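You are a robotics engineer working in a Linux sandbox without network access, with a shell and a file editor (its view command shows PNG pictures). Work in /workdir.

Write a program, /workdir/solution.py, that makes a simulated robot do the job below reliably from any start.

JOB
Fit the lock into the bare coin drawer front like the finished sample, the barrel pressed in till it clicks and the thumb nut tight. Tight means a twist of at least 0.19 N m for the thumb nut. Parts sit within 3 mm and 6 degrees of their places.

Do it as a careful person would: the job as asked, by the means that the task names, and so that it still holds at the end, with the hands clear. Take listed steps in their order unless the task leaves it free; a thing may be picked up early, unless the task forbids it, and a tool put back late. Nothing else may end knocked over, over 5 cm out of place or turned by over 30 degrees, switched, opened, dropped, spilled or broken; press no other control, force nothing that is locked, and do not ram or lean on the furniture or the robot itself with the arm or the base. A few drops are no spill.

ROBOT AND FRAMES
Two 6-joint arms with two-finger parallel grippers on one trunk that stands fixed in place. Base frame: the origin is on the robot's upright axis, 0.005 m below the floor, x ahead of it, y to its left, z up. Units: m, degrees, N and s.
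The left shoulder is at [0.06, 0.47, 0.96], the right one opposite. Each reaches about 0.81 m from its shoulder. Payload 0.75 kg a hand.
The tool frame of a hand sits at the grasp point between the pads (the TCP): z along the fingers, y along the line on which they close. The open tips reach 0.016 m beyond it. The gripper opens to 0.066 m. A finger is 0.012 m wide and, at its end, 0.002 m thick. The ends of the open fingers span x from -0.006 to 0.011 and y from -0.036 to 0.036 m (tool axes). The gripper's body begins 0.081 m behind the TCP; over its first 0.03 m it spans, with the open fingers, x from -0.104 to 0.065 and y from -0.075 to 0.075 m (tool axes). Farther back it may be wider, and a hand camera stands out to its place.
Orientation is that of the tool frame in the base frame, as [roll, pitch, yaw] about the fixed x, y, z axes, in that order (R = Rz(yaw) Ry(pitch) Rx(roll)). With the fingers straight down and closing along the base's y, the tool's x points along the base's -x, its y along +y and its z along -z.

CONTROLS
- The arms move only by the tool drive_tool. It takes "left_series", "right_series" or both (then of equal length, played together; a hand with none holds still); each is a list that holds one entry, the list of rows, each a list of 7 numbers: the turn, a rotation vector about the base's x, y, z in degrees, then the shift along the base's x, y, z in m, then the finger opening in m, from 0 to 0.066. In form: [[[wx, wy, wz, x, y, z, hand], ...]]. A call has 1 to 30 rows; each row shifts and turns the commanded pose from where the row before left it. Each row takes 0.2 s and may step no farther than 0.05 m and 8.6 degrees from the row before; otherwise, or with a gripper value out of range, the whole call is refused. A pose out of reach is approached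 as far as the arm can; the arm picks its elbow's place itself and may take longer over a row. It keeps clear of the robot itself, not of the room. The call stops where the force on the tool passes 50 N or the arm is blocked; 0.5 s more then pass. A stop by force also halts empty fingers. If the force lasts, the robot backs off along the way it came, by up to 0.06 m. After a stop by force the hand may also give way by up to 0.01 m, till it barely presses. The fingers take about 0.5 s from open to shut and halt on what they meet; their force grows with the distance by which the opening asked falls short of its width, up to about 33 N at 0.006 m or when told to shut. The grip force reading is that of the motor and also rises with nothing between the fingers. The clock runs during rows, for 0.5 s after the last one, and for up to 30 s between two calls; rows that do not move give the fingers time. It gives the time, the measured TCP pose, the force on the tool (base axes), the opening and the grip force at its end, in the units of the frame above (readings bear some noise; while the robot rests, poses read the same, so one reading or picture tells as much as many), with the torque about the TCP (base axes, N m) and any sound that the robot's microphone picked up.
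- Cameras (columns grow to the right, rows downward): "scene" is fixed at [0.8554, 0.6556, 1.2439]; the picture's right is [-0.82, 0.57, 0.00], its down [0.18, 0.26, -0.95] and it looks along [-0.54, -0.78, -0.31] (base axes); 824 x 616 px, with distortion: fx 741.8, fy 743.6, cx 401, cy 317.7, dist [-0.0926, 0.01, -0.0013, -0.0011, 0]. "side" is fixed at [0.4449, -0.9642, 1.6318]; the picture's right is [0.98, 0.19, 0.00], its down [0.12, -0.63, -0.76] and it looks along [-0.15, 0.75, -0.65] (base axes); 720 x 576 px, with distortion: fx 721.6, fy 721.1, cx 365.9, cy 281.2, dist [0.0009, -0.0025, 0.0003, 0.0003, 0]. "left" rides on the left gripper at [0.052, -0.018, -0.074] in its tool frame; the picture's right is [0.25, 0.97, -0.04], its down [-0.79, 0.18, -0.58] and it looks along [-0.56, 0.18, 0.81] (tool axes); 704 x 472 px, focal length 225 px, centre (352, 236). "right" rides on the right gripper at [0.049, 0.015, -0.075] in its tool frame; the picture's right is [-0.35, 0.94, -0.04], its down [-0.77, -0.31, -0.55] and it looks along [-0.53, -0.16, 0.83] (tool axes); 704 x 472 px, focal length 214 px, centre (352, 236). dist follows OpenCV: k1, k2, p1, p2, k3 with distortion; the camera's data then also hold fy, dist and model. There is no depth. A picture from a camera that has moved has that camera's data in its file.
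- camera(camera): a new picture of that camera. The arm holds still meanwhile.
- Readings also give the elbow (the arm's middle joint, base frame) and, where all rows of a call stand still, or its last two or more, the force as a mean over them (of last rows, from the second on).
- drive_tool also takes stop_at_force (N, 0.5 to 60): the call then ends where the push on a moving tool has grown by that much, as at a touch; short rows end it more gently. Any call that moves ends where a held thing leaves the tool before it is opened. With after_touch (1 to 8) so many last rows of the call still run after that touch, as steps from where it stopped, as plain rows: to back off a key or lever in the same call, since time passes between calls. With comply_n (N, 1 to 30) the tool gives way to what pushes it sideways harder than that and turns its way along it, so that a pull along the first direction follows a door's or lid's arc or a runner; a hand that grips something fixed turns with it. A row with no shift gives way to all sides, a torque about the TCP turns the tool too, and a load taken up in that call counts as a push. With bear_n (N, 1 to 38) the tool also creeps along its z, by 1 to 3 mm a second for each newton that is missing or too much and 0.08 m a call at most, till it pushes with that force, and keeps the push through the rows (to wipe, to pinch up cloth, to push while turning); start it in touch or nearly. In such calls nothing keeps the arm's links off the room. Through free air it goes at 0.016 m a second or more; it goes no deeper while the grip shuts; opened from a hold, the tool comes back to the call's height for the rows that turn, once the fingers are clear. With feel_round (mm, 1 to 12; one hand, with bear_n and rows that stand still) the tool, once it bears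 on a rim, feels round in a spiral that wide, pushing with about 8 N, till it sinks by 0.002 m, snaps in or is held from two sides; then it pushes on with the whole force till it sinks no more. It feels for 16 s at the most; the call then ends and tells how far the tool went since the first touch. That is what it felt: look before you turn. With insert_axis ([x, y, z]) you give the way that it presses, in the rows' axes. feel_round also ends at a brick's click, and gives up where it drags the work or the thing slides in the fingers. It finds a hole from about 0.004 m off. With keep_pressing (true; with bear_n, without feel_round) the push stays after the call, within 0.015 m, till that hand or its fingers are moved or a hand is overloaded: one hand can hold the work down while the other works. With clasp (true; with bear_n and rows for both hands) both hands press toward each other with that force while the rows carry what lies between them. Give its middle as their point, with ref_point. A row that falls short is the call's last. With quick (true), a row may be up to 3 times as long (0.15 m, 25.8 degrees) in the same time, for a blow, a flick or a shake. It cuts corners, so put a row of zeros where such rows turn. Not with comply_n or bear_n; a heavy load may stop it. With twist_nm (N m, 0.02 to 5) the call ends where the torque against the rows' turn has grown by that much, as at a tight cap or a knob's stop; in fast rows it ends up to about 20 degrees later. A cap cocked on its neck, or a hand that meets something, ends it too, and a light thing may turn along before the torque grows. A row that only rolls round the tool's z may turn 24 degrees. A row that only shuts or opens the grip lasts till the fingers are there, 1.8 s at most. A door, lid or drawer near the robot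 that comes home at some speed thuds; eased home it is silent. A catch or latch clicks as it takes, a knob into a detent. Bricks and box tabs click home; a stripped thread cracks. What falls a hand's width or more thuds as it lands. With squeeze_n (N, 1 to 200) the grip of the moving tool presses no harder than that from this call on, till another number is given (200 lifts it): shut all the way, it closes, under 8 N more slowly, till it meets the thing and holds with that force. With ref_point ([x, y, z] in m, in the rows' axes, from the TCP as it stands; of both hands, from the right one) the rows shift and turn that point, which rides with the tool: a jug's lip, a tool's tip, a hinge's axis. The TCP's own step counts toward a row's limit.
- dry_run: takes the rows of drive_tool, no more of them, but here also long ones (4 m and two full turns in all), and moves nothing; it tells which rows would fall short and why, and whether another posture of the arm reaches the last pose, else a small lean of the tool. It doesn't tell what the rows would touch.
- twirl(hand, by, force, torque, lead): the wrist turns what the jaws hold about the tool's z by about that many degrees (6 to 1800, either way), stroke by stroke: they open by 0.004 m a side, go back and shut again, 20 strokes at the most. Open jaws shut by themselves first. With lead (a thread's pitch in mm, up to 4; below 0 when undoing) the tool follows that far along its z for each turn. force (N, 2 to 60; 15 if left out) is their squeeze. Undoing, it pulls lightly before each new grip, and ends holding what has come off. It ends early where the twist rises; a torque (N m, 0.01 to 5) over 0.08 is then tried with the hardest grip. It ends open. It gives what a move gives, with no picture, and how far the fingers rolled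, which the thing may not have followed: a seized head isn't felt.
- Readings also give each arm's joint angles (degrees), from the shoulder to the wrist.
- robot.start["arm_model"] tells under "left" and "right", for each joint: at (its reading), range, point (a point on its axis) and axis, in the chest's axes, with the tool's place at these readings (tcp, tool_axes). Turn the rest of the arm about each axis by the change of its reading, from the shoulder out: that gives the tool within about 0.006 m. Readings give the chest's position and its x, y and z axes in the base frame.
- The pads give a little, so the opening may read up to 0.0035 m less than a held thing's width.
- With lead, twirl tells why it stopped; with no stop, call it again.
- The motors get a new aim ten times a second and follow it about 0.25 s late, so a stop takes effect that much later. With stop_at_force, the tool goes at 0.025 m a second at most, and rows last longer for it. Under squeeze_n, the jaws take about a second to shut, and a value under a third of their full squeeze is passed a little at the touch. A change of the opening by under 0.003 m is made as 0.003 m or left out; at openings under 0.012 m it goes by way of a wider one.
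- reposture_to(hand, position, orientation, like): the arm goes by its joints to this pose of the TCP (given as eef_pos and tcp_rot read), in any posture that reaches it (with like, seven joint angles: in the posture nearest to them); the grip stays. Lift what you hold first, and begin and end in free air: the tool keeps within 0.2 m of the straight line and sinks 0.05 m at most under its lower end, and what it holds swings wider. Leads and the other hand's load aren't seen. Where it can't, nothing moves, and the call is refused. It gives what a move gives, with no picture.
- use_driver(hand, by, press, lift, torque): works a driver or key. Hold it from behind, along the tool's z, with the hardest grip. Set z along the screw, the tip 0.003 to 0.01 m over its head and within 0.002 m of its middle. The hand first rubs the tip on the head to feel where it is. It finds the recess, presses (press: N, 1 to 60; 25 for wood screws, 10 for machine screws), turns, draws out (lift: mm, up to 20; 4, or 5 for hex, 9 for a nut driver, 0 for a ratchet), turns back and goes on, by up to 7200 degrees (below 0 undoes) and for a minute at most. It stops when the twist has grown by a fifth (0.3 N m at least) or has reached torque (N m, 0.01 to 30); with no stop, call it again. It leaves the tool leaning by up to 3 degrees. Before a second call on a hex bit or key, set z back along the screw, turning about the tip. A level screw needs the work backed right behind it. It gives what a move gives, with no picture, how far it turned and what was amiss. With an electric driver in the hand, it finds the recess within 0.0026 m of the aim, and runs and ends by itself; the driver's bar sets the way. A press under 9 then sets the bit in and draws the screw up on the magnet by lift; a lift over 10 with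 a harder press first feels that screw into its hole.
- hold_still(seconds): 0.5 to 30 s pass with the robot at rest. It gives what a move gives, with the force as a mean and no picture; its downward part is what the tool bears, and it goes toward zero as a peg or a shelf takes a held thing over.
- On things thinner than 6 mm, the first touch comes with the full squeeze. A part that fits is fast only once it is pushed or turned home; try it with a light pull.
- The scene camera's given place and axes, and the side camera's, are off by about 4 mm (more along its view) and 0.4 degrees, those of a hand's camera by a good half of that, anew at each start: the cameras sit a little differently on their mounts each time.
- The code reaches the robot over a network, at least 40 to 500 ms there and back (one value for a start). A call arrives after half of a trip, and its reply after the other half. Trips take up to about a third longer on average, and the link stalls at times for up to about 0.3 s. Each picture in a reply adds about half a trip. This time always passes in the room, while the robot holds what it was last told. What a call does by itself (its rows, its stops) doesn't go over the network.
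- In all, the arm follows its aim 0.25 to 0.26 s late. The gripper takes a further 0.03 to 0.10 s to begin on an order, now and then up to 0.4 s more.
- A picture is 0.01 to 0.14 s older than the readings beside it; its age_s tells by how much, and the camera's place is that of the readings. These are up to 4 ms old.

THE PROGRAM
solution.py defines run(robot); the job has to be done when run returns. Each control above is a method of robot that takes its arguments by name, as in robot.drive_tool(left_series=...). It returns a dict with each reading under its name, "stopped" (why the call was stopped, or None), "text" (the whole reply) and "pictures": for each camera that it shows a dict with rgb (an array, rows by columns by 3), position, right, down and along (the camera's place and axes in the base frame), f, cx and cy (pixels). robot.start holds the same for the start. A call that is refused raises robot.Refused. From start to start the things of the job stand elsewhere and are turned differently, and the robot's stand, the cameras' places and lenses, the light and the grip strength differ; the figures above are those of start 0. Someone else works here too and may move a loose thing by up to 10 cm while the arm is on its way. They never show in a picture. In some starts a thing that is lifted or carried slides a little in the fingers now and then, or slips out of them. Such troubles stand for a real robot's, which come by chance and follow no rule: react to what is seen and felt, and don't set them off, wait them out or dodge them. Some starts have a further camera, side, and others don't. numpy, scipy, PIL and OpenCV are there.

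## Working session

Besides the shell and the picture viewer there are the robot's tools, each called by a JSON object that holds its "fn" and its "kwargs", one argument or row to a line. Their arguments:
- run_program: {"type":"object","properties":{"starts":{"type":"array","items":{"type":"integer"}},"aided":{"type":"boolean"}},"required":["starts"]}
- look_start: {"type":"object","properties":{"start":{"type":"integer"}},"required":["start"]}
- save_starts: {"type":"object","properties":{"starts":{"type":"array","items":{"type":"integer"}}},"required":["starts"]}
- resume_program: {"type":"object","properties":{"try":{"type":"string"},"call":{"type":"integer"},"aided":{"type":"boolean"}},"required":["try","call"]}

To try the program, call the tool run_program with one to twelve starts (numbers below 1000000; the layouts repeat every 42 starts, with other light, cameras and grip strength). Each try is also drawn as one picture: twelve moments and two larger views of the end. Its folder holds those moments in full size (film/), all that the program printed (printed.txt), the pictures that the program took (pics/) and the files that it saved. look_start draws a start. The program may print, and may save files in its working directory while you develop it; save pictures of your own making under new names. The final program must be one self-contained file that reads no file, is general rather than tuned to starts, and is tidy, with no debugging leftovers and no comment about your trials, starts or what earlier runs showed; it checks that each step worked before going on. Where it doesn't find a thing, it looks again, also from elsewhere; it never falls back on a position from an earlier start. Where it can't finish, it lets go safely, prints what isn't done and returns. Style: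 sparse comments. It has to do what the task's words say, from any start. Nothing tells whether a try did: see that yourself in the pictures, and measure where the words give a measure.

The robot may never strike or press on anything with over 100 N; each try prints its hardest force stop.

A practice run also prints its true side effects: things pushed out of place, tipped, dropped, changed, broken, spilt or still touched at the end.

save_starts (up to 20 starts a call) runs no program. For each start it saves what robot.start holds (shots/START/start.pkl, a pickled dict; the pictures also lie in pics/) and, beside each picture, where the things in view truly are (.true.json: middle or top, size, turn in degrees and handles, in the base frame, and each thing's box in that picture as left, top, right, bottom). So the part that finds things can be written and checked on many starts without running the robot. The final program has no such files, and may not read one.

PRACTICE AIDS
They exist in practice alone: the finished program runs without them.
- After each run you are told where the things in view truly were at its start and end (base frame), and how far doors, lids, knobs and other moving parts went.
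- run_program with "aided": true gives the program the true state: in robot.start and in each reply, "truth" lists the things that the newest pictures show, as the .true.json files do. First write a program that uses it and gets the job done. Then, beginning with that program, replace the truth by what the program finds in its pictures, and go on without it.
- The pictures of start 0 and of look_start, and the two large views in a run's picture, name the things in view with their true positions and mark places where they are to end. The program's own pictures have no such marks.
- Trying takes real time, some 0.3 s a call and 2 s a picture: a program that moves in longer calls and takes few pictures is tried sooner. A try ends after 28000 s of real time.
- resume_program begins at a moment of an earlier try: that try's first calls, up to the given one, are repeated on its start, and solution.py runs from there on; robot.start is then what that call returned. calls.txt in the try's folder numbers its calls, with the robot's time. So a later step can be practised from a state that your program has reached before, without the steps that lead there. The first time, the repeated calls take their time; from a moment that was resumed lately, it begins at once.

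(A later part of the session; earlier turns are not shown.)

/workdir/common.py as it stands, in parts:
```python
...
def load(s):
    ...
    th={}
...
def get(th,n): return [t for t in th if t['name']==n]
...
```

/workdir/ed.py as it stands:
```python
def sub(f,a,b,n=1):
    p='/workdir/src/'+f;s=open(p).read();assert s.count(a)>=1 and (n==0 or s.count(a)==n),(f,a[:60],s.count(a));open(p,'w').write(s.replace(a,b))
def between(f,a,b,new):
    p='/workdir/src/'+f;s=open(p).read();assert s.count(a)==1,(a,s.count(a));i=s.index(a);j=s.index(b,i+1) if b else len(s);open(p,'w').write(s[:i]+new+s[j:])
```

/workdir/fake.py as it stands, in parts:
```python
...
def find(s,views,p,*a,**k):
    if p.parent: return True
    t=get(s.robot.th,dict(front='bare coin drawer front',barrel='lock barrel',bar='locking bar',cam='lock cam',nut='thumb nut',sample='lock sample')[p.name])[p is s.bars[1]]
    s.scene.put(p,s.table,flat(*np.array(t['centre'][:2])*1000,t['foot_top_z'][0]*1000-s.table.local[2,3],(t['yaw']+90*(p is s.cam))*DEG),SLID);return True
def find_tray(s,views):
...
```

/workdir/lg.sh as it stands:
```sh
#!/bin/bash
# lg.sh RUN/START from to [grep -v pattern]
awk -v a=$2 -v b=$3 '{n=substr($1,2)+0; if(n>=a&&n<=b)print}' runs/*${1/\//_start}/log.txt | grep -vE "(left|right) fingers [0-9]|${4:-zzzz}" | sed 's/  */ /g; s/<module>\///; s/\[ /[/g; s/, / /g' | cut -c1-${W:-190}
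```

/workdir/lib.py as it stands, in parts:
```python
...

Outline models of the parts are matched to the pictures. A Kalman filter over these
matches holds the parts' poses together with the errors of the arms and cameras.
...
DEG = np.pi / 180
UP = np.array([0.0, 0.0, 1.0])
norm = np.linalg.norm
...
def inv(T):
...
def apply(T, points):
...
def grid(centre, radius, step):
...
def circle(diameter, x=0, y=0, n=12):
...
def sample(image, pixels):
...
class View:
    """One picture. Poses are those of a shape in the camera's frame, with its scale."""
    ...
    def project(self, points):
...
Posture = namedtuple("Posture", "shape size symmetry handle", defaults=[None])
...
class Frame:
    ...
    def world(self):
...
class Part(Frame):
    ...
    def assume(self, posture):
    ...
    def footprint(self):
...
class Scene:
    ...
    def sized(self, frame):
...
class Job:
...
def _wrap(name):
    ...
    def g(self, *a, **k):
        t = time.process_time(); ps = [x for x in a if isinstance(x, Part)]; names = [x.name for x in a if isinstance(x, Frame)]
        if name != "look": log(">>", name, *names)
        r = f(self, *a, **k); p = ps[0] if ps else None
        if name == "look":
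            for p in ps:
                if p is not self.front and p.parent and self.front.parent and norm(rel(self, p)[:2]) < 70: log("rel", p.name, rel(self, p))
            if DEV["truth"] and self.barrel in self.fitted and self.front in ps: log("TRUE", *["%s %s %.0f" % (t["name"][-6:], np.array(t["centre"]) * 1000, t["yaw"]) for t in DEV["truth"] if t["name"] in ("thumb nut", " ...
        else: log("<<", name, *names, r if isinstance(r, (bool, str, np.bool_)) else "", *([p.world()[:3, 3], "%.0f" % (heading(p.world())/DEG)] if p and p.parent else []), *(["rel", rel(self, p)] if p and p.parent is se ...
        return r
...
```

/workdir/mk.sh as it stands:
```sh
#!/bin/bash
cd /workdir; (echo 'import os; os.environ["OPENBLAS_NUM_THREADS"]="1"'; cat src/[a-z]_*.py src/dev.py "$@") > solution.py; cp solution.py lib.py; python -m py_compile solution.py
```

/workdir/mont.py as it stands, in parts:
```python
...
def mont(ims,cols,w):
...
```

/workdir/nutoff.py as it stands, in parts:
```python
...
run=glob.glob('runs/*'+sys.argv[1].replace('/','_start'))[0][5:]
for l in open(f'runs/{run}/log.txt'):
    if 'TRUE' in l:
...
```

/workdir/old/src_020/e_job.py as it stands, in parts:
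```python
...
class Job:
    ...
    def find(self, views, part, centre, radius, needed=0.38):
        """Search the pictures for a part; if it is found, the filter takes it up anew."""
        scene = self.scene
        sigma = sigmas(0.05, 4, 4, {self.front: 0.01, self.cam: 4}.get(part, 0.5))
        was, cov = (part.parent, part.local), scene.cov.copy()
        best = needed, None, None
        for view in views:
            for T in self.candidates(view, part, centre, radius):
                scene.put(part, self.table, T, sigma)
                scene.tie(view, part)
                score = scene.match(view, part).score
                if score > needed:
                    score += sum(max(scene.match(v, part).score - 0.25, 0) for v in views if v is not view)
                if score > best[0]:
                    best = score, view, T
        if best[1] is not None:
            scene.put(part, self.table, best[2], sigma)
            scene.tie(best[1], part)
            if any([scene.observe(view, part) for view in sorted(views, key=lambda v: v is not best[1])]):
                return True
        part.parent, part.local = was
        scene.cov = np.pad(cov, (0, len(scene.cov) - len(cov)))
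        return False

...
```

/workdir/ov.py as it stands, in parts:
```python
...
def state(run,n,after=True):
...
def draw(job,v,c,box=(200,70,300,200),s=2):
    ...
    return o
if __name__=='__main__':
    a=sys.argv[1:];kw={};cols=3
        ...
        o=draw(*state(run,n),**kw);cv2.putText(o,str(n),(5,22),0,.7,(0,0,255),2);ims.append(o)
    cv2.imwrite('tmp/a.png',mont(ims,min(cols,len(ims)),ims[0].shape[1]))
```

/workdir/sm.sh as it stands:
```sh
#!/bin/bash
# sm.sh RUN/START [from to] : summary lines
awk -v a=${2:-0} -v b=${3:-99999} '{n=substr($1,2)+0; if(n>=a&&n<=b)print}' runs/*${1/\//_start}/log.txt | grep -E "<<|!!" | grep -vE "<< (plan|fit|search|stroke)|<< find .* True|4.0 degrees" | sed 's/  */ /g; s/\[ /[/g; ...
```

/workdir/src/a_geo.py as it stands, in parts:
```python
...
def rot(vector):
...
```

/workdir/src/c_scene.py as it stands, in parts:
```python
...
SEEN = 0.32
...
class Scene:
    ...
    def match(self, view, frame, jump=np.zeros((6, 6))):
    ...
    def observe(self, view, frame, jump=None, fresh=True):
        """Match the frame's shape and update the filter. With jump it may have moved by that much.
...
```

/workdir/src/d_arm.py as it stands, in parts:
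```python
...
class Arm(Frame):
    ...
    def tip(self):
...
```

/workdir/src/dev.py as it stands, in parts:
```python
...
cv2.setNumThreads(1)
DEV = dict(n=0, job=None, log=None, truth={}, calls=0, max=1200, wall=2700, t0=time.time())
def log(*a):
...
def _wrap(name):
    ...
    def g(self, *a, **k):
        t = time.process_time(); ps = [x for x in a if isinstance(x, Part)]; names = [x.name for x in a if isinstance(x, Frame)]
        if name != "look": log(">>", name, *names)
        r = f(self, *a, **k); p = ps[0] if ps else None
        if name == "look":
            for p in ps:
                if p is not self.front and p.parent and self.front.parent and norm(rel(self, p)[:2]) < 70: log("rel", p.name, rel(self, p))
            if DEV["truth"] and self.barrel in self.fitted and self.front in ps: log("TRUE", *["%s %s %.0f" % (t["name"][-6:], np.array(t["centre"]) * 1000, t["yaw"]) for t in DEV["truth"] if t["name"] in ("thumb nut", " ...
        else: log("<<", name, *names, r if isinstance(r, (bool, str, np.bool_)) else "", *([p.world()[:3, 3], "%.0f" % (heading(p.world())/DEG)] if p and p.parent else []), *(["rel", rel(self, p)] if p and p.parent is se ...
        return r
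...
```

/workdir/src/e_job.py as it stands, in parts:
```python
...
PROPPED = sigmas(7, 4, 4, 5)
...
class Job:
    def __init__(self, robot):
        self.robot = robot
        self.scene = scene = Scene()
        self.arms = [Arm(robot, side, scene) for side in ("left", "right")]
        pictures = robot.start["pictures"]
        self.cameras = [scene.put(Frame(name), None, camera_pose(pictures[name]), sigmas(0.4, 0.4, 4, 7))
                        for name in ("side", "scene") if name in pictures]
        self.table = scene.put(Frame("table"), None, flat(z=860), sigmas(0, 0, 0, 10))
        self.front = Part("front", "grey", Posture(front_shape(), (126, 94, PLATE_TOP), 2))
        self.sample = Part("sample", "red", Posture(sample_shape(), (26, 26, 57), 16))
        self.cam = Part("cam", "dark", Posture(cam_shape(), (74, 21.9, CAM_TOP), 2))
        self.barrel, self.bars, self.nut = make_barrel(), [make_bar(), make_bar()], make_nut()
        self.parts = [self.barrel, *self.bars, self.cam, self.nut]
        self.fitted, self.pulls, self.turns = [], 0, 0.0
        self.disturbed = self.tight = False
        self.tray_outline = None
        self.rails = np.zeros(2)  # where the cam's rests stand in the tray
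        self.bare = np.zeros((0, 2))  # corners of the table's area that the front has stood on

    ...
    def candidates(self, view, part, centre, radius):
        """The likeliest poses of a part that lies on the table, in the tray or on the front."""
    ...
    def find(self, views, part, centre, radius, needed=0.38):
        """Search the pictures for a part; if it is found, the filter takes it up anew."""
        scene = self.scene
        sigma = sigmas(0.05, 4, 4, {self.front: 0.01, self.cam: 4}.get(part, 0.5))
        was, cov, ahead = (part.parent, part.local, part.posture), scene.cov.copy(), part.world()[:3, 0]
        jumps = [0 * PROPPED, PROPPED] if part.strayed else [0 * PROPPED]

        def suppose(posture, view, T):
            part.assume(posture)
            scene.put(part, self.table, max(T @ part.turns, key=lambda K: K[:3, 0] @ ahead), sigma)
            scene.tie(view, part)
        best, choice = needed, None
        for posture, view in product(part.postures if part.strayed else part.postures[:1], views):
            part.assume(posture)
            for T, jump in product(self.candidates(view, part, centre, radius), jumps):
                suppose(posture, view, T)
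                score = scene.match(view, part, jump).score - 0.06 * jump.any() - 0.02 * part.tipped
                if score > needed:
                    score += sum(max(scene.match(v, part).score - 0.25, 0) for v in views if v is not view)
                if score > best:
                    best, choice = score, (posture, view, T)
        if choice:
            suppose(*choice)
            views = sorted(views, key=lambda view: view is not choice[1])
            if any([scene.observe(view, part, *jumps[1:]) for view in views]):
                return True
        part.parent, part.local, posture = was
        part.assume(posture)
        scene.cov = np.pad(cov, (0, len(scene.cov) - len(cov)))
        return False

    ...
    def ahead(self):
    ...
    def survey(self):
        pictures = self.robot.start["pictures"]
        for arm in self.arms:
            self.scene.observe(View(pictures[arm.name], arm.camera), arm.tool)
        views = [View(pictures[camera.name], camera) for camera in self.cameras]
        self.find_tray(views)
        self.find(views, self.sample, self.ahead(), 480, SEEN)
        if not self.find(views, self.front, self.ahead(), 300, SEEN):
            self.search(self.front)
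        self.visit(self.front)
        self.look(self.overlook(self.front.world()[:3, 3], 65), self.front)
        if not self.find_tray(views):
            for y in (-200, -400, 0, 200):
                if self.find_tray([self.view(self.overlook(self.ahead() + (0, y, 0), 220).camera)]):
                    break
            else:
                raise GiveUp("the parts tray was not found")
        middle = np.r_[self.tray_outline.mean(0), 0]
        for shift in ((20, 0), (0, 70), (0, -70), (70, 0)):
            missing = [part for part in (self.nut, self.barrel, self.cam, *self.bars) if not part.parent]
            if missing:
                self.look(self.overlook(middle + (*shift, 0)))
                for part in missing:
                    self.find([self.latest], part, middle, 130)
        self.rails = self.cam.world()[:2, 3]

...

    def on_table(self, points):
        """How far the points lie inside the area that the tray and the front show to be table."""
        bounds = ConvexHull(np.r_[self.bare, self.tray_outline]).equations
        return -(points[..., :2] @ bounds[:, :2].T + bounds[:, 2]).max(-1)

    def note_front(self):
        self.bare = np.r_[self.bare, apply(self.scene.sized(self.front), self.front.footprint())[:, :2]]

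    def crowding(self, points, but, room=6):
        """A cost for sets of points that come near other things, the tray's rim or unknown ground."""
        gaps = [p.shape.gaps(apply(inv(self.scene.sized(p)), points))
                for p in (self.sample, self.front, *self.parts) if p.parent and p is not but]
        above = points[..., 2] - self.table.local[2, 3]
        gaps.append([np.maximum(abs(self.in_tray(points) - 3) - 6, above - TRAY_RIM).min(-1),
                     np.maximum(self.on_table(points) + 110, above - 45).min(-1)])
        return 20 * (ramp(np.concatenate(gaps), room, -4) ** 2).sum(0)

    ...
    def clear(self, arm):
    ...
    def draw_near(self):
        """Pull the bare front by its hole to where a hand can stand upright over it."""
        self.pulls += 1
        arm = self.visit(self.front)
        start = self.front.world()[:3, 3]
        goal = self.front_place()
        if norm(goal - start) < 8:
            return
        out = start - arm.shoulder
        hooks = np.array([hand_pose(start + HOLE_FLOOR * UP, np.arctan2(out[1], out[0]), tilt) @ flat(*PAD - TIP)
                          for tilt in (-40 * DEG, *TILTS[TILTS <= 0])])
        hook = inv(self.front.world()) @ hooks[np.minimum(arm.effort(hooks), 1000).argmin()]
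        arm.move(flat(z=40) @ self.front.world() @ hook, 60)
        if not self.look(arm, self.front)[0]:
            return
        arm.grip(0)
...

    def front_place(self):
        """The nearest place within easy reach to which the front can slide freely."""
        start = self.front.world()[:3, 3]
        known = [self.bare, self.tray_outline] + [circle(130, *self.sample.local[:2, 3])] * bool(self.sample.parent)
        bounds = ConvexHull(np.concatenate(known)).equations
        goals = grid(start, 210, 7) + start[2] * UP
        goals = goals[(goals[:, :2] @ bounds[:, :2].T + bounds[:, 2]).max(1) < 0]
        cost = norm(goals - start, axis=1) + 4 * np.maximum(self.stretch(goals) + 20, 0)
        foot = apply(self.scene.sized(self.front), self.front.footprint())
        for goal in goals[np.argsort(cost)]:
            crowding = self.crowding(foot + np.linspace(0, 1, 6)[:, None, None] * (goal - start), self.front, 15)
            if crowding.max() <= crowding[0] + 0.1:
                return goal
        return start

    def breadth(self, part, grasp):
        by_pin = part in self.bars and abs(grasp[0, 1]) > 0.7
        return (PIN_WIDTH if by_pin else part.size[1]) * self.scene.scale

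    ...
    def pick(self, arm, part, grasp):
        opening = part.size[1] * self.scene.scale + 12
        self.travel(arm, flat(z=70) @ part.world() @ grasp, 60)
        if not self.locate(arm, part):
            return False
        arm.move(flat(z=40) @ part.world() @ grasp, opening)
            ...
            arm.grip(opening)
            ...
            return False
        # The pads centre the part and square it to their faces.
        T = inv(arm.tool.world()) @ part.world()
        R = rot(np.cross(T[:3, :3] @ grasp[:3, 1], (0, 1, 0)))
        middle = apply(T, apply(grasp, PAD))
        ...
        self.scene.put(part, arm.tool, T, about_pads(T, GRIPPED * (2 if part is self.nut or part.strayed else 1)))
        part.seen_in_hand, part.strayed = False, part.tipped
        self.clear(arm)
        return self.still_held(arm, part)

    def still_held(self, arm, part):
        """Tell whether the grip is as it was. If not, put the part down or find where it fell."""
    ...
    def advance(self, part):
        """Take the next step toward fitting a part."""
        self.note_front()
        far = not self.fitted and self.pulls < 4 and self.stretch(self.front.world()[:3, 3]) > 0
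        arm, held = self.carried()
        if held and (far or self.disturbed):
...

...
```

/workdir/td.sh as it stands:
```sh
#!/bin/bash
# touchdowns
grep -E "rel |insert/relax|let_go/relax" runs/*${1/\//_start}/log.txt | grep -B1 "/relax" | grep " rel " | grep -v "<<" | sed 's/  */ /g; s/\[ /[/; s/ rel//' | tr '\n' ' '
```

```bash
cd /workdir && python - <<'E'
from ed import *
sub('e_job.py','''        self.note_front()
        far = not self.fitted and self.pulls < 4 and self.stretch(self.front.world()[:3, 3]) > 0
''','''        if not self.pulls and not self.fitted:
            self.bare = np.r_[self.bare, apply(self.scene.sized(self.front), self.front.footprint())[:, :2]]
        far = not self.fitted and self.pulls < 4 and self.nearer_place() is not None
''')
between('e_job.py','    def note_front(','    def crowding(','')
sub('e_job.py','''        goal = self.front_place()
        if norm(goal - start) < 8:
''','''        goal = self.nearer_place()
        if goal is None:
''')
between('e_job.py','    def front_place(','    def breadth(','''    def nearer_place(self):
        """If the front is beyond easy reach, a better place to which it can slide freely."""
        start = self.front.world()[:3, 3]
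        if self.stretch(start) < 0:
            return None
        goals = grid(start, 210, 7) + start[2] * UP
        board = [circle(120, *self.sample.local[:2, 3])] if self.sample.parent else []
        goals = goals[self.on_table(goals, *board) > 15]
        stretch = self.stretch(goals)
        cost = norm(goals - start, axis=1) + 3 * np.maximum(stretch + 20, 0) + 60 * (stretch > -8)
        foot = apply(self.scene.sized(self.front), self.front.footprint())
        for goal in goals[np.argsort(cost)]:
            crowding = self.crowding(foot + np.linspace(0, 1, 6)[:, None, None] * (goal - start), self.front, 8)
            if crowding.max() <= crowding[0] + 0.1:
                return goal if self.stretch(goal) < self.stretch(start) - 10 else None
        return None

''')
sub('e_job.py','''    def on_table(self, points):
        """How far the points lie inside the area that the tray and the front show to be table."""
        bounds = ConvexHull(np.r_[self.bare, self.tray_outline]).equations
''','''    def on_table(self, points, *outlines):
        """How far the points lie inside the area that the things on it show to be table."""
        bounds = ConvexHull(np.concatenate([self.bare, self.tray_outline, *outlines])).equations
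''')
sub('dev.py','max=1200, wall=2700','max=1300, wall=3000')
E
./mk.sh; timeout 500 python fake.py 7 15 20 0 35 2>&1 | grep -v "^The lock" | tail -14
cat > t17.py <<'E'
"""t17.py RUN/START call part : all-posture find on a stored picture of an older run"""
import sys,glob
from lib import *
from ov import state,draw
from mont import mont
def upgrade(j):
    new=dict(barrel=make_barrel,bar=make_bar,nut=make_nut)
    for p in (j.front,j.sample,*j.parts):
        if not hasattr(p,'postures'):
            p.postures=new[p.name]().postures if p.name in new else (Posture(p.shape,p.size,p.symmetry),);p.strayed=False;p.failures=0;p.assume(p.postures[0])
    return j
def refind(run,n,i):
    j,v,c=state(run,n);upgrade(j);p=j.parts[i];p.strayed=True;DEV['scores']=[];t=time.process_time();w=p.world()
    ok=j.find([v],p,p.world()[:3,3],130);T=inv(w)@p.world()
    print(n,p.name,ok,[q is p.posture for q in p.postures].index(True),'tilt%.0f'%(np.arccos(min(p.world()[2,2],1))/DEG),T[:3,3],'%.2f'%max(DEV['scores']+[0]),'%.1fs'%(time.process_time()-t));return j,v,c
if __name__=='__main__':
    run=glob.glob('runs/*'+sys.argv[1].replace('/','_start'))[0][5:]
    ims=[draw(*refind(run,*map(int,a.split(':')))) for a in sys.argv[2:]];cv2.imwrite('tmp/a.png',mont(ims,min(3,len(ims)),400))
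E
python t17.py 020/5 85:0 91:0 101:0 70:0 55:0 10:1 10:2 10:3 10:4 13:4 2>&1 | tail -12
```

```text
7 446 5s D[376.  13.]-0 Rp12 Ri12 Rp12 Ri12 Rp12 Ri12 Rp12 Ri12 Rp12 Ri12 ~x8
Stopped: no arm can bring the cam to its place. Still to do: fit the cam, fit the nut, tighten the nut and check the lock
15 114 1s D[468. -27.]48 Rp12 Ri12 Rp12 Ri12 Rp18 Ri18
20 644 6s D[465.  56.]24 Rp12 Rs12 Lp24 Li24 Rp30 Ri30 Rp12 Rs12 Lp24 Li24 Rp14 Rs14 Lp24 Li24 Rp30 Ri30 ~x15
0 543 5s D[435.  84.]-16 Rp14 Rs14 Lp12 Li12 Rp24 Ri24 Rp6 Rs6 Lp30 Ls30 Lp18 Li18 Rp Rs Lp30 Li30 Rp30 Ri30 ~x8
35 440 4s D[407. -61.]-19 Rp Ri Rp Ri Rp Ri Rp Ri Rp Ri ~x8
85 barrel True 1 tilt0 [-0.4  0.0  0.0] 0.66 1.0s
91 barrel True 1 tilt0 [-0.9 -0.9  0.5] 0.64 1.3s
101 barrel True 1 tilt0 [-0.1  0.6 -0.0] 0.62 1.5s
70 barrel True 0 tilt0 [-0.0  0.4 -0.1] 0.70 1.6s
55 barrel True 0 tilt0 [ 0.3  0.3 -0.1] 0.63 1.2s
10 bar True 0 tilt17 [-0.4  2.2  0.8] 0.70 3.2s
10 bar True 0 tilt17 [-19.1  59.2  -3.9] 0.54 2.9s
10 cam True 0 tilt0 [-0.2 -0.3  0.0] 0.49 1.1s
10 nut True 0 tilt4 [0.6 0.3 0.0] 0.62 1.0s
13 nut True 0 tilt15 [0.5 3.5 6.0] 0.54 0.7s
```

```bash
cd /workdir && cat > t18.py <<'E'
import sys
from lib import *
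from common import load,get
from mont import mont
class R: Refused=Exception
ims=[]
for s in map(int,sys.argv[1:]):
    d,th=load(s);r=R();r.start=d;j=Job(r);c=j.cameras[0];v=View(d['pictures'][c.name],c)
    f=get(th,'bare coin drawer front')[0];z=f['foot_top_z'][0]*1000
    y,x=np.meshgrid(np.arange(400,-450,-2.),np.arange(700,250,-2.))
    o=sample(v.image,v.project(apply(inv(c.world()),np.dstack([x,y,x*0+z])))).astype(np.uint8)[...,::-1].copy()
    for a in j.arms: cv2.circle(o,(int((400-a.shoulder[1])/2),int((700-a.shoulder[0])/2)),555//2,(0,0,255),1)
    cv2.putText(o,str(s),(5,22),0,.7,(0,0,255),2);ims.append(o)
print(j.arms[0].shoulder,j.arms[1].shoulder,[norm(a.points[2]-a.points[1])+norm(a.points[4]-a.points[2]) for a in j.arms])
cv2.imwrite('tmp/a.png',mont(ims,3,425))
E
python t18.py 7 15 20 23 35 13 0 21 8 2>&1 | tail -3
```

```text
[ 60.1 470.1 960.1] [  60.1 -469.9  960.1] [np.float64(605.8821301512186), np.float64(605.8303449105332)]
```

View /workdir/tmp/a.png

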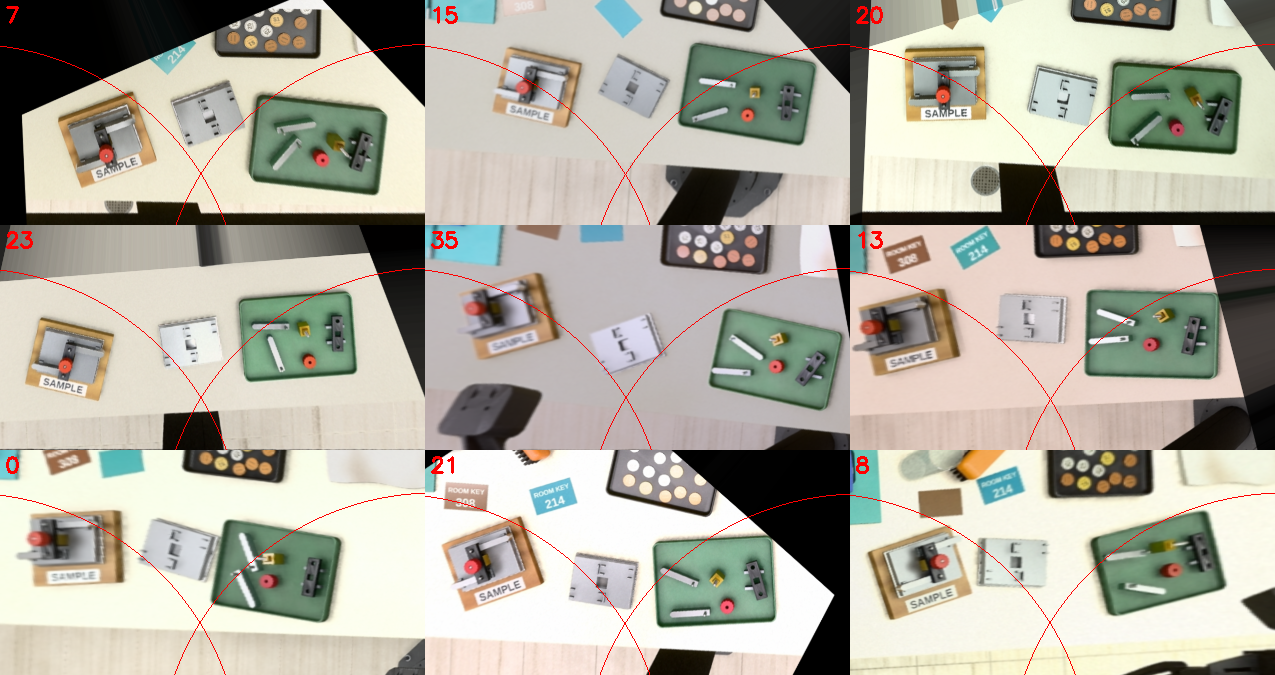

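```bash
cd /workdir && python - <<'E'
from ed import *
sub('e_job.py','''        board = [circle(120, *self.sample.local[:2, 3])] if self.sample.parent else []
        goals = goals[self.on_table(goals, *board) > 15]
''','''        goals = goals[self.on_table(goals) > 10]
''')
sub('e_job.py','def on_table(self, points, *outlines):','def on_table(self, points):')
sub('e_job.py','np.concatenate([self.bare, self.tray_outline, *outlines])','np.r_[self.bare, self.tray_outline]')
sub('e_job.py','''        self.find(views, self.sample, self.ahead(), 480, SEEN)
''','''        if self.find(views, self.sample, self.ahead(), 480, SEEN):
            self.bare = circle(140, *self.sample.local[:2, 3])
''')
sub('e_job.py',"# corners of the table's area that the front has stood on","# points of the table that the sample and the front have stood on")
sub('e_job.py','''        jumps = [0 * PROPPED, PROPPED] if part.strayed else [0 * PROPPED]
''','''        leans = [False, True] if part.strayed else [False]
''')
sub('e_job.py','''        def suppose(posture, view, T):''','''        def suppose(posture, view, T, leaning):''')
sub('e_job.py','K[:3, 0] @ ahead), sigma)','K[:3, 0] @ ahead),\n                      PROPPED if leaning else sigma)')
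sub('e_job.py','''            for T, jump in product(self.candidates(view, part, centre, radius), jumps):
                suppose(posture, view, T)
                score = scene.match(view, part, jump).score - 0.06 * jump.any() - 0.02 * part.tipped
''','''            for T, leaning in product(self.candidates(view, part, centre, radius), leans):
                suppose(posture, view, T, leaning)
                score = scene.match(view, part).score * (0.8 if leaning else 1) - 0.02 * part.tipped
''')
sub('e_job.py','(posture, view, T)\n','(posture, view, T, leaning)\n')
sub('e_job.py','scene.observe(view, part, *jumps[1:])','scene.observe(view, part)')
sub('e_job.py','''        T = inv(arm.tool.world()) @ part.world()
        R = rot(np.cross(''','''        leaning = part.strayed and part.local[2, 2] < np.cos(DEG)
        T = inv(arm.tool.world()) @ part.world()
        R = rot(np.cross(''')
sub('e_job.py','''        # The pads centre the part and square it to their faces.
        leaning = part.strayed and part.local[2, 2] < np.cos(DEG)
''','''        leaning = part.strayed and part.local[2, 2] < np.cos(DEG)
        # The pads centre the part and square it to their faces.
''')
sub('e_job.py','''        part.seen_in_hand, part.strayed = False, part.tipped
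        self.clear(arm)
        return self.still_held(arm, part)
''','''        part.seen_in_hand, part.strayed = False, part.tipped or leaning
        self.disturbed |= leaning
        self.clear(arm)
        return self.still_held(arm, part) and not leaning
''')
E
./mk.sh; timeout 500 python fake.py 7 15 20 0 2>&1 | grep -v "^The lock" | tail -14
cat > t19.py <<'E'
"""all-posture find at the first look of each successful pick"""
from t17 import *
import re
for r in sys.argv[1:]:
    run=glob.glob('runs/*'+r.replace('/','_start'))[0][5:];first=None
    for l in open(f'runs/{run}/log.txt'):
        if '>> pick' in l: first=None;name=l.split()[-1]
        elif first is None and ' see ' in l: first=int(l.split()[0][1:])
        elif '<< pick' in l and 'True' in l:
            j=state(run,first)[0];a=[a for a in j.arms if a.name==l.split()[3]][0]
            refind(run,first,min([i for i,p in enumerate(j.parts) if p.name==name],key=lambda i:norm(j.parts[i].world()[:3,3]-a.tip())))
E
python t19.py 020/14 020/7 2>&1 | tail -12
```

```text
7 449 4s D[357.  20.]-16 Rp6 Ri6 Rp6 Ri6 Rp12 Ri12 Rp7 Ri7 Rp12 Ri12 ~x8
15 623 5s D[454. -27.]38 Rp12 Ri12 Rp6 Ri6 Rp18 Ri18 Rp30 Ri30 Rp12 Ri12 ~x17
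20 517 5s D[457.  59.]17 Rp12 Rs12 Lp18 Li18 Rp24 Ri24 Rp6 Rs6 Lp24 Li24 Rp7 Rs7 Lp24 Li24 Rp30 Ri30 ~x8
0 522 5s D[435.  84.]-16 Rp12 Rs12 Lp12 Li12 Rp24 Ri24 Rp6 Rs6 Lp30 Li30 Rp Rs Lp30 Li30 Rp30 Ri30 ~x8
23 barrel True 0 tilt0 [ 0.6 -0.2  0.2] 0.56 0.7s
79 bar True 0 tilt0 [-0.3  0.2 -0.2] 0.77 3.1s
121 bar True 0 tilt0 [ 0.1 -0.4  0.1] 0.67 3.2s
168 cam True 0 tilt0 [ 0.4 -0.1 -1.1] 0.57 0.8s
212 nut True 0 tilt0 [ 0.1  0.0 -0.1] 0.52 0.8s
10 barrel True 0 tilt0 [-0.1 -0.0 -0.1] 0.51 0.9s
61 bar True 0 tilt0 [ 0.1 -0.2  0.0] 0.73 2.9s
90 bar True 0 tilt0 [-0.1  0.4  0.0] 0.68 3.7s
139 bar True 0 tilt0 [ 0.2 -0.3 -0.3] 0.62 2.9s
184 cam True 0 tilt0 [ 0.0  0.0 -0.0] 0.63 0.9s
222 nut True 0 tilt0 [-0.0  0.0  0.0] 0.55 0.8s
```

```bash
cd /workdir && python - <<'E'
from ed import *
sub('e_job.py','goals[self.on_table(goals) > 10]','goals[self.on_table(goals) > 15]')
E
./mk.sh; timeout 500 python fake.py 15 2>&1 | tail -3; sed -i 's/(plan|fit|search|stroke)/(plan|fit|search|withdraw)|<< stroke.*False/' sm.sh
```

```text
The lock is fitted and its nut is tight.
15 642 5s D[461. -27.]43 Rp12 Ri12 Rp6 Ri6 Rp18 Ri18 Rp36 Ri36 Rp12 Ri12 ~x18
```

{"fn": "run_program", "kwargs": {
  "starts": [0,15,5,14],
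  "aided": true
}}

```text
start 0: the program ran to its end; ended at 375 s after 188 calls; force stops 0; side effects: none; picture: runs/022_start0/film.png
truly, at the start (base frame, m): bare coin drawer front middle [0.503, 0.043, 0.874], turned -107.0 degrees; locking bar middle [0.425, -0.1, 0.88], turned -155.0 degrees; locking bar middle [0.498, -0.106, 0.88], turned 21.0 degrees; lock cam middle [0.448, -0.232, 0.881], turned -101.0 degrees; lock barrel middle [0.484, -0.156, 0.89], turned 2.0 degrees; thumb nut middle [0.44, -0.146, 0.877], turned -63.0 degrees; lock sample middle [0.506, 0.245, 0.894], turned -87.0 degrees; green parts tray middle [0.461, -0.154, 0.872], turned -100.0 degrees
truly, at the end (base frame, m): bare coin drawer front middle [0.438, 0.091, 0.874], turned -107.0 degrees; locking bar middle [0.425, -0.1, 0.88], turned -155.0 degrees; locking bar middle [0.485, -0.03, 0.871], turned -15.0 degrees; lock cam middle [0.448, -0.232, 0.881], turned -101.0 degrees; lock barrel middle [0.438, 0.092, 0.89], turned 74.0 degrees; thumb nut middle [0.44, -0.145, 0.877], turned -63.0 degrees; lock sample middle [0.506, 0.245, 0.894], turned -87.0 degrees; green parts tray middle [0.461, -0.154, 0.872], turned -100.0 degrees
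Stopped: the bar would not go into its place. Still to do: fit the bar, fit the bar, fit the cam, fit the nut, tighten the nut and check the lock

start 15: the program ran to its end; ended at 477 s after 311 calls; force stops 0; side effects: none; picture: runs/022_start15/film.png
truly, at the start (base frame, m): bare coin drawer front middle [0.529, -0.02, 0.859], turned -117.0 degrees; locking bar middle [0.476, -0.175, 0.865], turned -74.0 degrees; locking bar middle [0.538, -0.189, 0.865], turned 82.0 degrees; lock cam middle [0.499, -0.327, 0.866], turned 84.0 degrees; lock barrel middle [0.52, -0.264, 0.874], turned 89.0 degrees; thumb nut middle [0.475, -0.248, 0.862], turned -136.0 degrees; green parts tray middle [0.514, -0.247, 0.858], turned -100.0 degrees; lock sample middle [0.53, 0.17, 0.877], turned -103.0 degrees; laundry token middle [0.67, -0.231, 0.856], turned 89.0 degrees; laundry token middle [0.672, -0.179, 0.856], turned 95.0 degrees
truly, at the end (base frame, m): bare coin drawer front middle [0.467, -0.031, 0.859], turned -118.0 degrees; locking bar middle [0.534, -0.199, 0.861], turned -114.0 degrees; locking bar middle [0.475, -0.069, 0.872], turned -119.0 degrees; lock cam middle [0.499, -0.326, 0.866], turned 84.0 degrees; lock barrel middle [0.467, -0.031, 0.873], turned 152.0 degrees; thumb nut middle [0.474, -0.247, 0.862], turned -135.0 degrees; green parts tray middle [0.514, -0.246, 0.858], turned -99.0 degrees; lock sample middle [0.53, 0.17, 0.877], turned -103.0 degrees
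Stopped: the bar would not go into its place. Still to do: fit the bar, fit the cam, fit the nut, tighten the nut and check the lock

start 5: the program ran to its end; ended at 1158 s after 807 calls; force stops 0; side effects: none; picture: runs/022_start5/film.png
truly, at the start (base frame, m): bare coin drawer front middle [0.489, 0.116, 0.859], turned -92.0 degrees; locking bar middle [0.472, -0.132, 0.865], turned -21.0 degrees; locking bar middle [0.524, -0.095, 0.865], turned 103.0 degrees; lock cam middle [0.515, -0.262, 0.866], turned -116.0 degrees; lock barrel middle [0.533, -0.198, 0.875], turned 32.0 degrees; thumb nut middle [0.475, -0.181, 0.862], turned -61.0 degrees; lock sample middle [0.481, 0.285, 0.879], turned -96.0 degrees; green parts tray middle [0.498, -0.175, 0.858], turned -83.0 degrees
truly, at the end (base frame, m): bare coin drawer front middle [0.464, 0.117, 0.859], turned -116.0 degrees; locking bar middle [0.41, 0.026, 0.857], turned -1.0 degrees; locking bar middle [0.475, 0.077, 0.873], turned -116.0 degrees; lock cam middle [0.464, 0.117, 0.877], turned 64.0 degrees; lock barrel middle [0.464, 0.117, 0.875], turned 62.0 degrees; thumb nut middle [0.464, 0.117, 0.887], turned -9.0 degrees; lock sample middle [0.481, 0.285, 0.879], turned -96.0 degrees; green parts tray middle [0.498, -0.175, 0.858], turned -83.0 degrees
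The lock is fitted and its nut is tight.

start 14: the program ran to its end; ended at 850 s after 761 calls; force stops 0; side effects: none; picture: runs/022_start14/film.png
truly, at the start (base frame, m): bare coin drawer front middle [0.426, -0.097, 0.868], turned -94.0 degrees; locking bar middle [0.361, -0.23, 0.874], turned 99.0 degrees; locking bar middle [0.409, -0.221, 0.874], turned 89.0 degrees; lock cam middle [0.384, -0.362, 0.875], turned -60.0 degrees; lock barrel middle [0.417, -0.303, 0.883], turned -20.0 degrees; thumb nut middle [0.338, -0.312, 0.871], turned -113.0 degrees; green parts tray middle [0.391, -0.292, 0.867], turned -95.0 degrees; lock sample middle [0.426, 0.202, 0.887], turned -117.0 degrees; laundry token middle [0.579, -0.246, 0.866], turned 95.0 degrees; laundry token middle [0.588, -0.216, 0.866], turned -119.0 degrees; laundry token middle [0.576, -0.188, 0.866], turned 101.0 degrees; laundry token middle [0.62, -0.253, 0.866], turned -50.0 degrees; dollar coin middle [0.588, -0.147, 0.866], turned 116.0 degrees; quarter coin middle [0.609, -0.181, 0.866], turned 131.0 degrees; dollar coin middle [0.63, -0.204, 0.866], turned -87.0 degrees; coin tray middle [0.621, -0.182, 0.868], turned 85.0 degrees
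truly, at the end (base frame, m): bare coin drawer front middle [0.419, -0.103, 0.868], turned -103.0 degrees; locking bar middle [0.401, -0.068, 0.882], turned 77.0 degrees; locking bar middle [0.437, -0.137, 0.882], turned -103.0 degrees; lock cam middle [0.419, -0.103, 0.885], turned -104.0 degrees; lock barrel middle [0.419, -0.103, 0.883], turned -105.0 degrees; thumb nut middle [0.419, -0.102, 0.895], turned -26.0 degrees; green parts tray middle [0.392, -0.293, 0.867], turned -95.0 degrees; lock sample middle [0.426, 0.202, 0.887], turned -117.0 degrees; laundry token middle [0.579, -0.246, 0.866], turned 95.0 degrees; laundry token middle [0.588, -0.216, 0.866], turned -119.0 degrees; laundry token middle [0.576, -0.188, 0.866], turned 101.0 degrees; laundry token middle [0.62, -0.253, 0.866], turned -50.0 degrees; quarter coin middle [0.609, -0.181, 0.866], turned 131.0 degrees; dollar coin middle [0.588, -0.147, 0.866], turned 116.0 degrees; quarter coin middle [0.651, -0.266, 0.866], turned -161.0 degrees; room key card middle [0.578, 0.127, 0.861], turned -133.0 degrees
The lock is fitted and its nut is tight.
```

```bash
cd /workdir && for s in 0 15 5; do echo "== $s"; N=34 W=110 ./sm.sh 022/$s; ./td.sh 022/$s; echo; done
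```

```text
== 0
#9 survey
#37 draw_near [437.3 82.8] -14
#54 pick right barrel True [484.4 -164.2 926.0] 2
#67 set_down right barrel [424.6 -2.3 861.7] 23
#70 pick left barrel False [364.9 -21.8 861.6] 25
#92 pick left barrel True [364.4 -21.3 926.6] 27
#117 press_home/press !! None ['heard: snap']
#122 insert left barrel True [434.6 84.2 867.0] 74 rel [0.3 0.1 4.6 0.1 0.1 1.1]
#139 pick right bar True [499.6 -112.9 936.3] 20
#140 travel/move !! stopped in row 5 (right hand): the held thing left the tool; the commanded pose is now the
#143 set_down right bar [489.7 -32.5 862.7] -17 TIPPED2
#146 check_fitted
#149 pick right bar False [474.7 51.7 862.1] -108 TIPPED2
#151 find bar False [474.7 51.7 862.1] -108 TIPPED2
#154 pick right bar False [489.2 -30.2 862.8] -16 TIPPED2
#156 pick right bar False [488.6 91.0 862.5] 72 TIPPED1
#159 pick left bar False [484.7 -29.6 862.5] -15 TIPPED2
#162 pick right bar False [472.5 44.7 862.5] -109 TIPPED2
#165 pick left bar False [483.2 -31.6 862.7] -16 TIPPED2
#168 pick right bar False [487.3 92.0 862.7] 71
#171 pick left bar False [483.9 -31.1 862.9] -15 TIPPED2
#174 pick right bar False [479.6 67.8 862.8] 71 TIPPED1
#177 pick left bar False [483.5 -31.4 863.0] -16 TIPPED2
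#180 pick right bar False [480.9 71.0 862.9] 71 TIPPED1
#183 pick left bar False [483.7 -31.4 863.0] -16 TIPPED2
#186 pick right bar False [491.0 101.6 862.9] 69
#113 barrel [0.1 -0.9 9.4 -0.4 0.4 0.1] 
== 15
#8 survey
#34 draw_near [464.4 -32.3] 41
#36 pick right barrel False [558.7 -299.6 850.0] -9
#50 pick right barrel True [555.7 -301.6 904.2] -7
#76 press_home/press !! None ['heard: snap']
#81 insert right barrel True [463.6 -32.6 848.4] 62 rel [0.3 -0.0 4.5 0.1 0.1 0.3]
#99 pick right bar True [468.0 -176.6 913.3] -74
#100 travel/move !! stopped in row 8 (right hand): the held thing left the tool; the commanded pose is now the
#103 insert right bar False [468.2 -122.7 849.6] -114 TIPPED2
#105 check_fitted
#107 pick right bar False [533.5 -189.2 849.1] 82
#116 pick right bar False [533.7 -190.7 849.2] 82
#118 pick right bar False [533.2 -190.3 849.4] -98 TIPPED2
#120 pick right bar False [531.3 -192.5 849.5] 82 TIPPED2
#122 pick right bar False [531.3 -192.3 849.0] 82
#141 pick right bar True [532.9 -191.2 935.2] 82
#174 insert right bar True [471.1 -68.8 855.6] -119 rel [-31.2 -26.9 12.0 -0.0 -0.1 179.6]
#176 pick right bar False [456.9 -117.9 846.9] -105 TIPPED2
#178 pick right bar False [465.8 -126.8 849.2] -114 TIPPED2
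#194 pick right bar False [467.4 -124.5 849.4] -116 TIPPED2
#217 pick right bar True [464.9 -126.3 912.9] -116 TIPPED2
#229 set_down right bar [528.0 -203.5 849.0] -113 TIPPED2
#231 pick right bar False [529.5 -202.5 848.5] 67
#233 pick right bar False [528.7 -203.0 848.5] -113 TIPPED2
#235 pick right bar False [528.7 -205.1 848.3] -112 TIPPED1
#237 pick right bar False [528.6 -204.5 848.5] 67 TIPPED1
#239 pick right bar False [527.9 -202.5 848.5] -113 TIPPED1
#241 pick right bar False [528.2 -206.4 848.5] -113 TIPPED2
#258 pick right bar False [529.0 -203.4 847.9] -113 TIPPED2
#273 pick right bar False [528.8 -203.1 847.4] -113 TIPPED2
#291 pick right bar False [529.5 -202.2 847.1] -113 TIPPED2
#308 pick right bar False [529.8 -202.1 846.9] -113 TIPPED2
#73 barrel [0.9 -0.2 9.4 0.1 -0.3 0.1] 
== 5
#9 survey
#30 draw_near [463.0 113.1] -17
#47 pick right barrel True [537.5 -212.6 917.5] 29
#59 set_down right barrel [417.1 12.5 851.6] 45
#75 pick left barrel True [414.2 14.7 911.0] 46
#90 press_home/press !! None ['heard: snap']
#95 insert left barrel True [471.6 108.5 849.4] 89 rel [0.2 0.1 4.4 -0.1 0.1 0.3]
#110 pick right bar True [528.7 -108.8 916.3] 103
#120 set_down right bar [415.3 11.8 844.7] 112
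#144 pick left bar True [413.3 14.2 913.9] 112
#207 insert left bar True [448.7 137.5 856.0] 89 rel [30.5 26.6 11.9 -0.0 0.0 -0.2]
#225 pick right bar True [475.7 -143.9 914.7] -22
#236 set_down right bar [413.9 -0.5 844.1] -90
#252 pick left bar True [411.6 0.8 913.5] -90
#253 travel/move !! stopped in row 4 (left hand): the held thing left the tool; the commanded pose is now the 
#256 insert left bar False [443.3 10.4 844.0] -90 TIPPED2
#260 check_fitted
#282 pick left bar True [443.8 15.1 919.2] -90 TIPPED2
#293 set_down left bar [416.7 13.0 844.0] -2 TIPPED2
#296 pick right bar False [417.5 13.0 844.3] -1 TIPPED1
#299 pick left bar False [420.9 16.6 844.7] -1 TIPPED2
#302 pick right bar False [417.3 13.1 844.8] -0 TIPPED1
#305 pick left bar False [421.1 15.9 844.9] -1 TIPPED2
#308 pick right bar False [445.6 135.0 856.9] 89
#326 pick left bar True [445.4 142.1 912.2] 89
#366 insert left bar True [497.2 76.8 856.3] -91 rel [-30.8 -26.1 12.0 -0.0 -0.0 -179.9]
#380 pick right cam True [516.4 -278.1 914.2] -27
#388 set_down right cam [417.2 1.5 844.6] 90
#407 pick left cam True [417.4 0.5 921.6] 90
#438 insert left cam True [473.6 109.3 867.9] 178 rel [-0.0 0.1 23.8 -0.0 -0.0 90.0]
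#454 pick right nut True [479.3 -195.3 913.2] 0
#466 set_down right nut [416.7 -14.2 843.8] 0
#481 pick left nut True [413.8 -11.4 911.4] 0
#507 insert left nut True [475.6 107.8 879.2] -1 rel [0.4 0.7 35.5 -0.0 -0.0 -89.9]
#89 barrel [0.0 -0.6 6.6 -0.4 0.0 -0.1] 
```

```bash
cd /workdir
for a in "0 139 142" "15 99 102" "5 252 255"; do set -- $a; W=125 ./lg.sh 022/$1 $2 $3 ">>|<<"; done; python ov.py 022/15 103 118 120 229 231 235 2>&1 | tail -3
```

```text
#139 rise/move t189 [497.8 -109.8 955.2] lag [0.2 -1.4 12.2] F [11.6 8.2 -0.1] M 0.02 w11.5 g33
#140 travel/move t191 [440.1 -32.9 961.5] lag [-20.8 29.5 -7.6] F [-2.2 -4.6 -1.8] M 0.03 w0.0 g26 !! stopped in row 5 (right
#141 still_held/grip t192 [440.0 -32.9 961.5] lag [0.1 0.0 0.0] F [-2.9 -5.0 -2.5] M 0.04 w0.0 g26
#142 still_held/grip t194 [439.9 -32.7 961.4] lag [0.2 -0.2 0.1] F [-3.5 -3.9 -1.9] M 0.03 w65.5 g0
#99 rise/move t127 [473.6 -173.5 939.2] lag [2.0 0.9 17.1] F [1.4 0.9 -5.5] M -0.04 w10.3 g33
#100 travel/move t129 [474.2 -97.8 953.4] lag [-0.3 31.4 -0.1] F [4.0 3.2 1.5] M -0.01 w0.0 g23 !! stopped in row 8 (right ha
#101 still_held/grip t130 [474.2 -97.8 953.5] lag [0.0 0.0 -0.1] F [3.5 3.6 1.6] M 0.02 w0.0 g23
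#102 still_held/grip t132 [474.2 -97.8 953.4] lag [0.0 0.0 0.0] F [3.2 2.2 1.1] M 0.02 w65.5 g0
#252 rise/move t342 [403.7 9.1 936.2] lag [0.8 -0.1 16.5] F [1.2 -0.4 -7.0] M 0.03 w11.2 g33
#253 travel/move t344 [456.7 49.3 950.1] lag [36.5 30.2 -2.1] F [7.8 -8.3 3.8] M -0.02 w0.0 g25 !! stopped in row 4 (left han
#254 still_held/grip t345 [456.8 49.6 949.9] lag [-0.1 -0.3 0.2] F [8.2 -8.2 3.6] M -0.01 w0.0 g25
#255 still_held/grip t346 [457.0 49.3 949.3] lag [-0.3 0.0 0.8] F [8.6 -8.2 3.0] M -0.04 w66.0 g0
```

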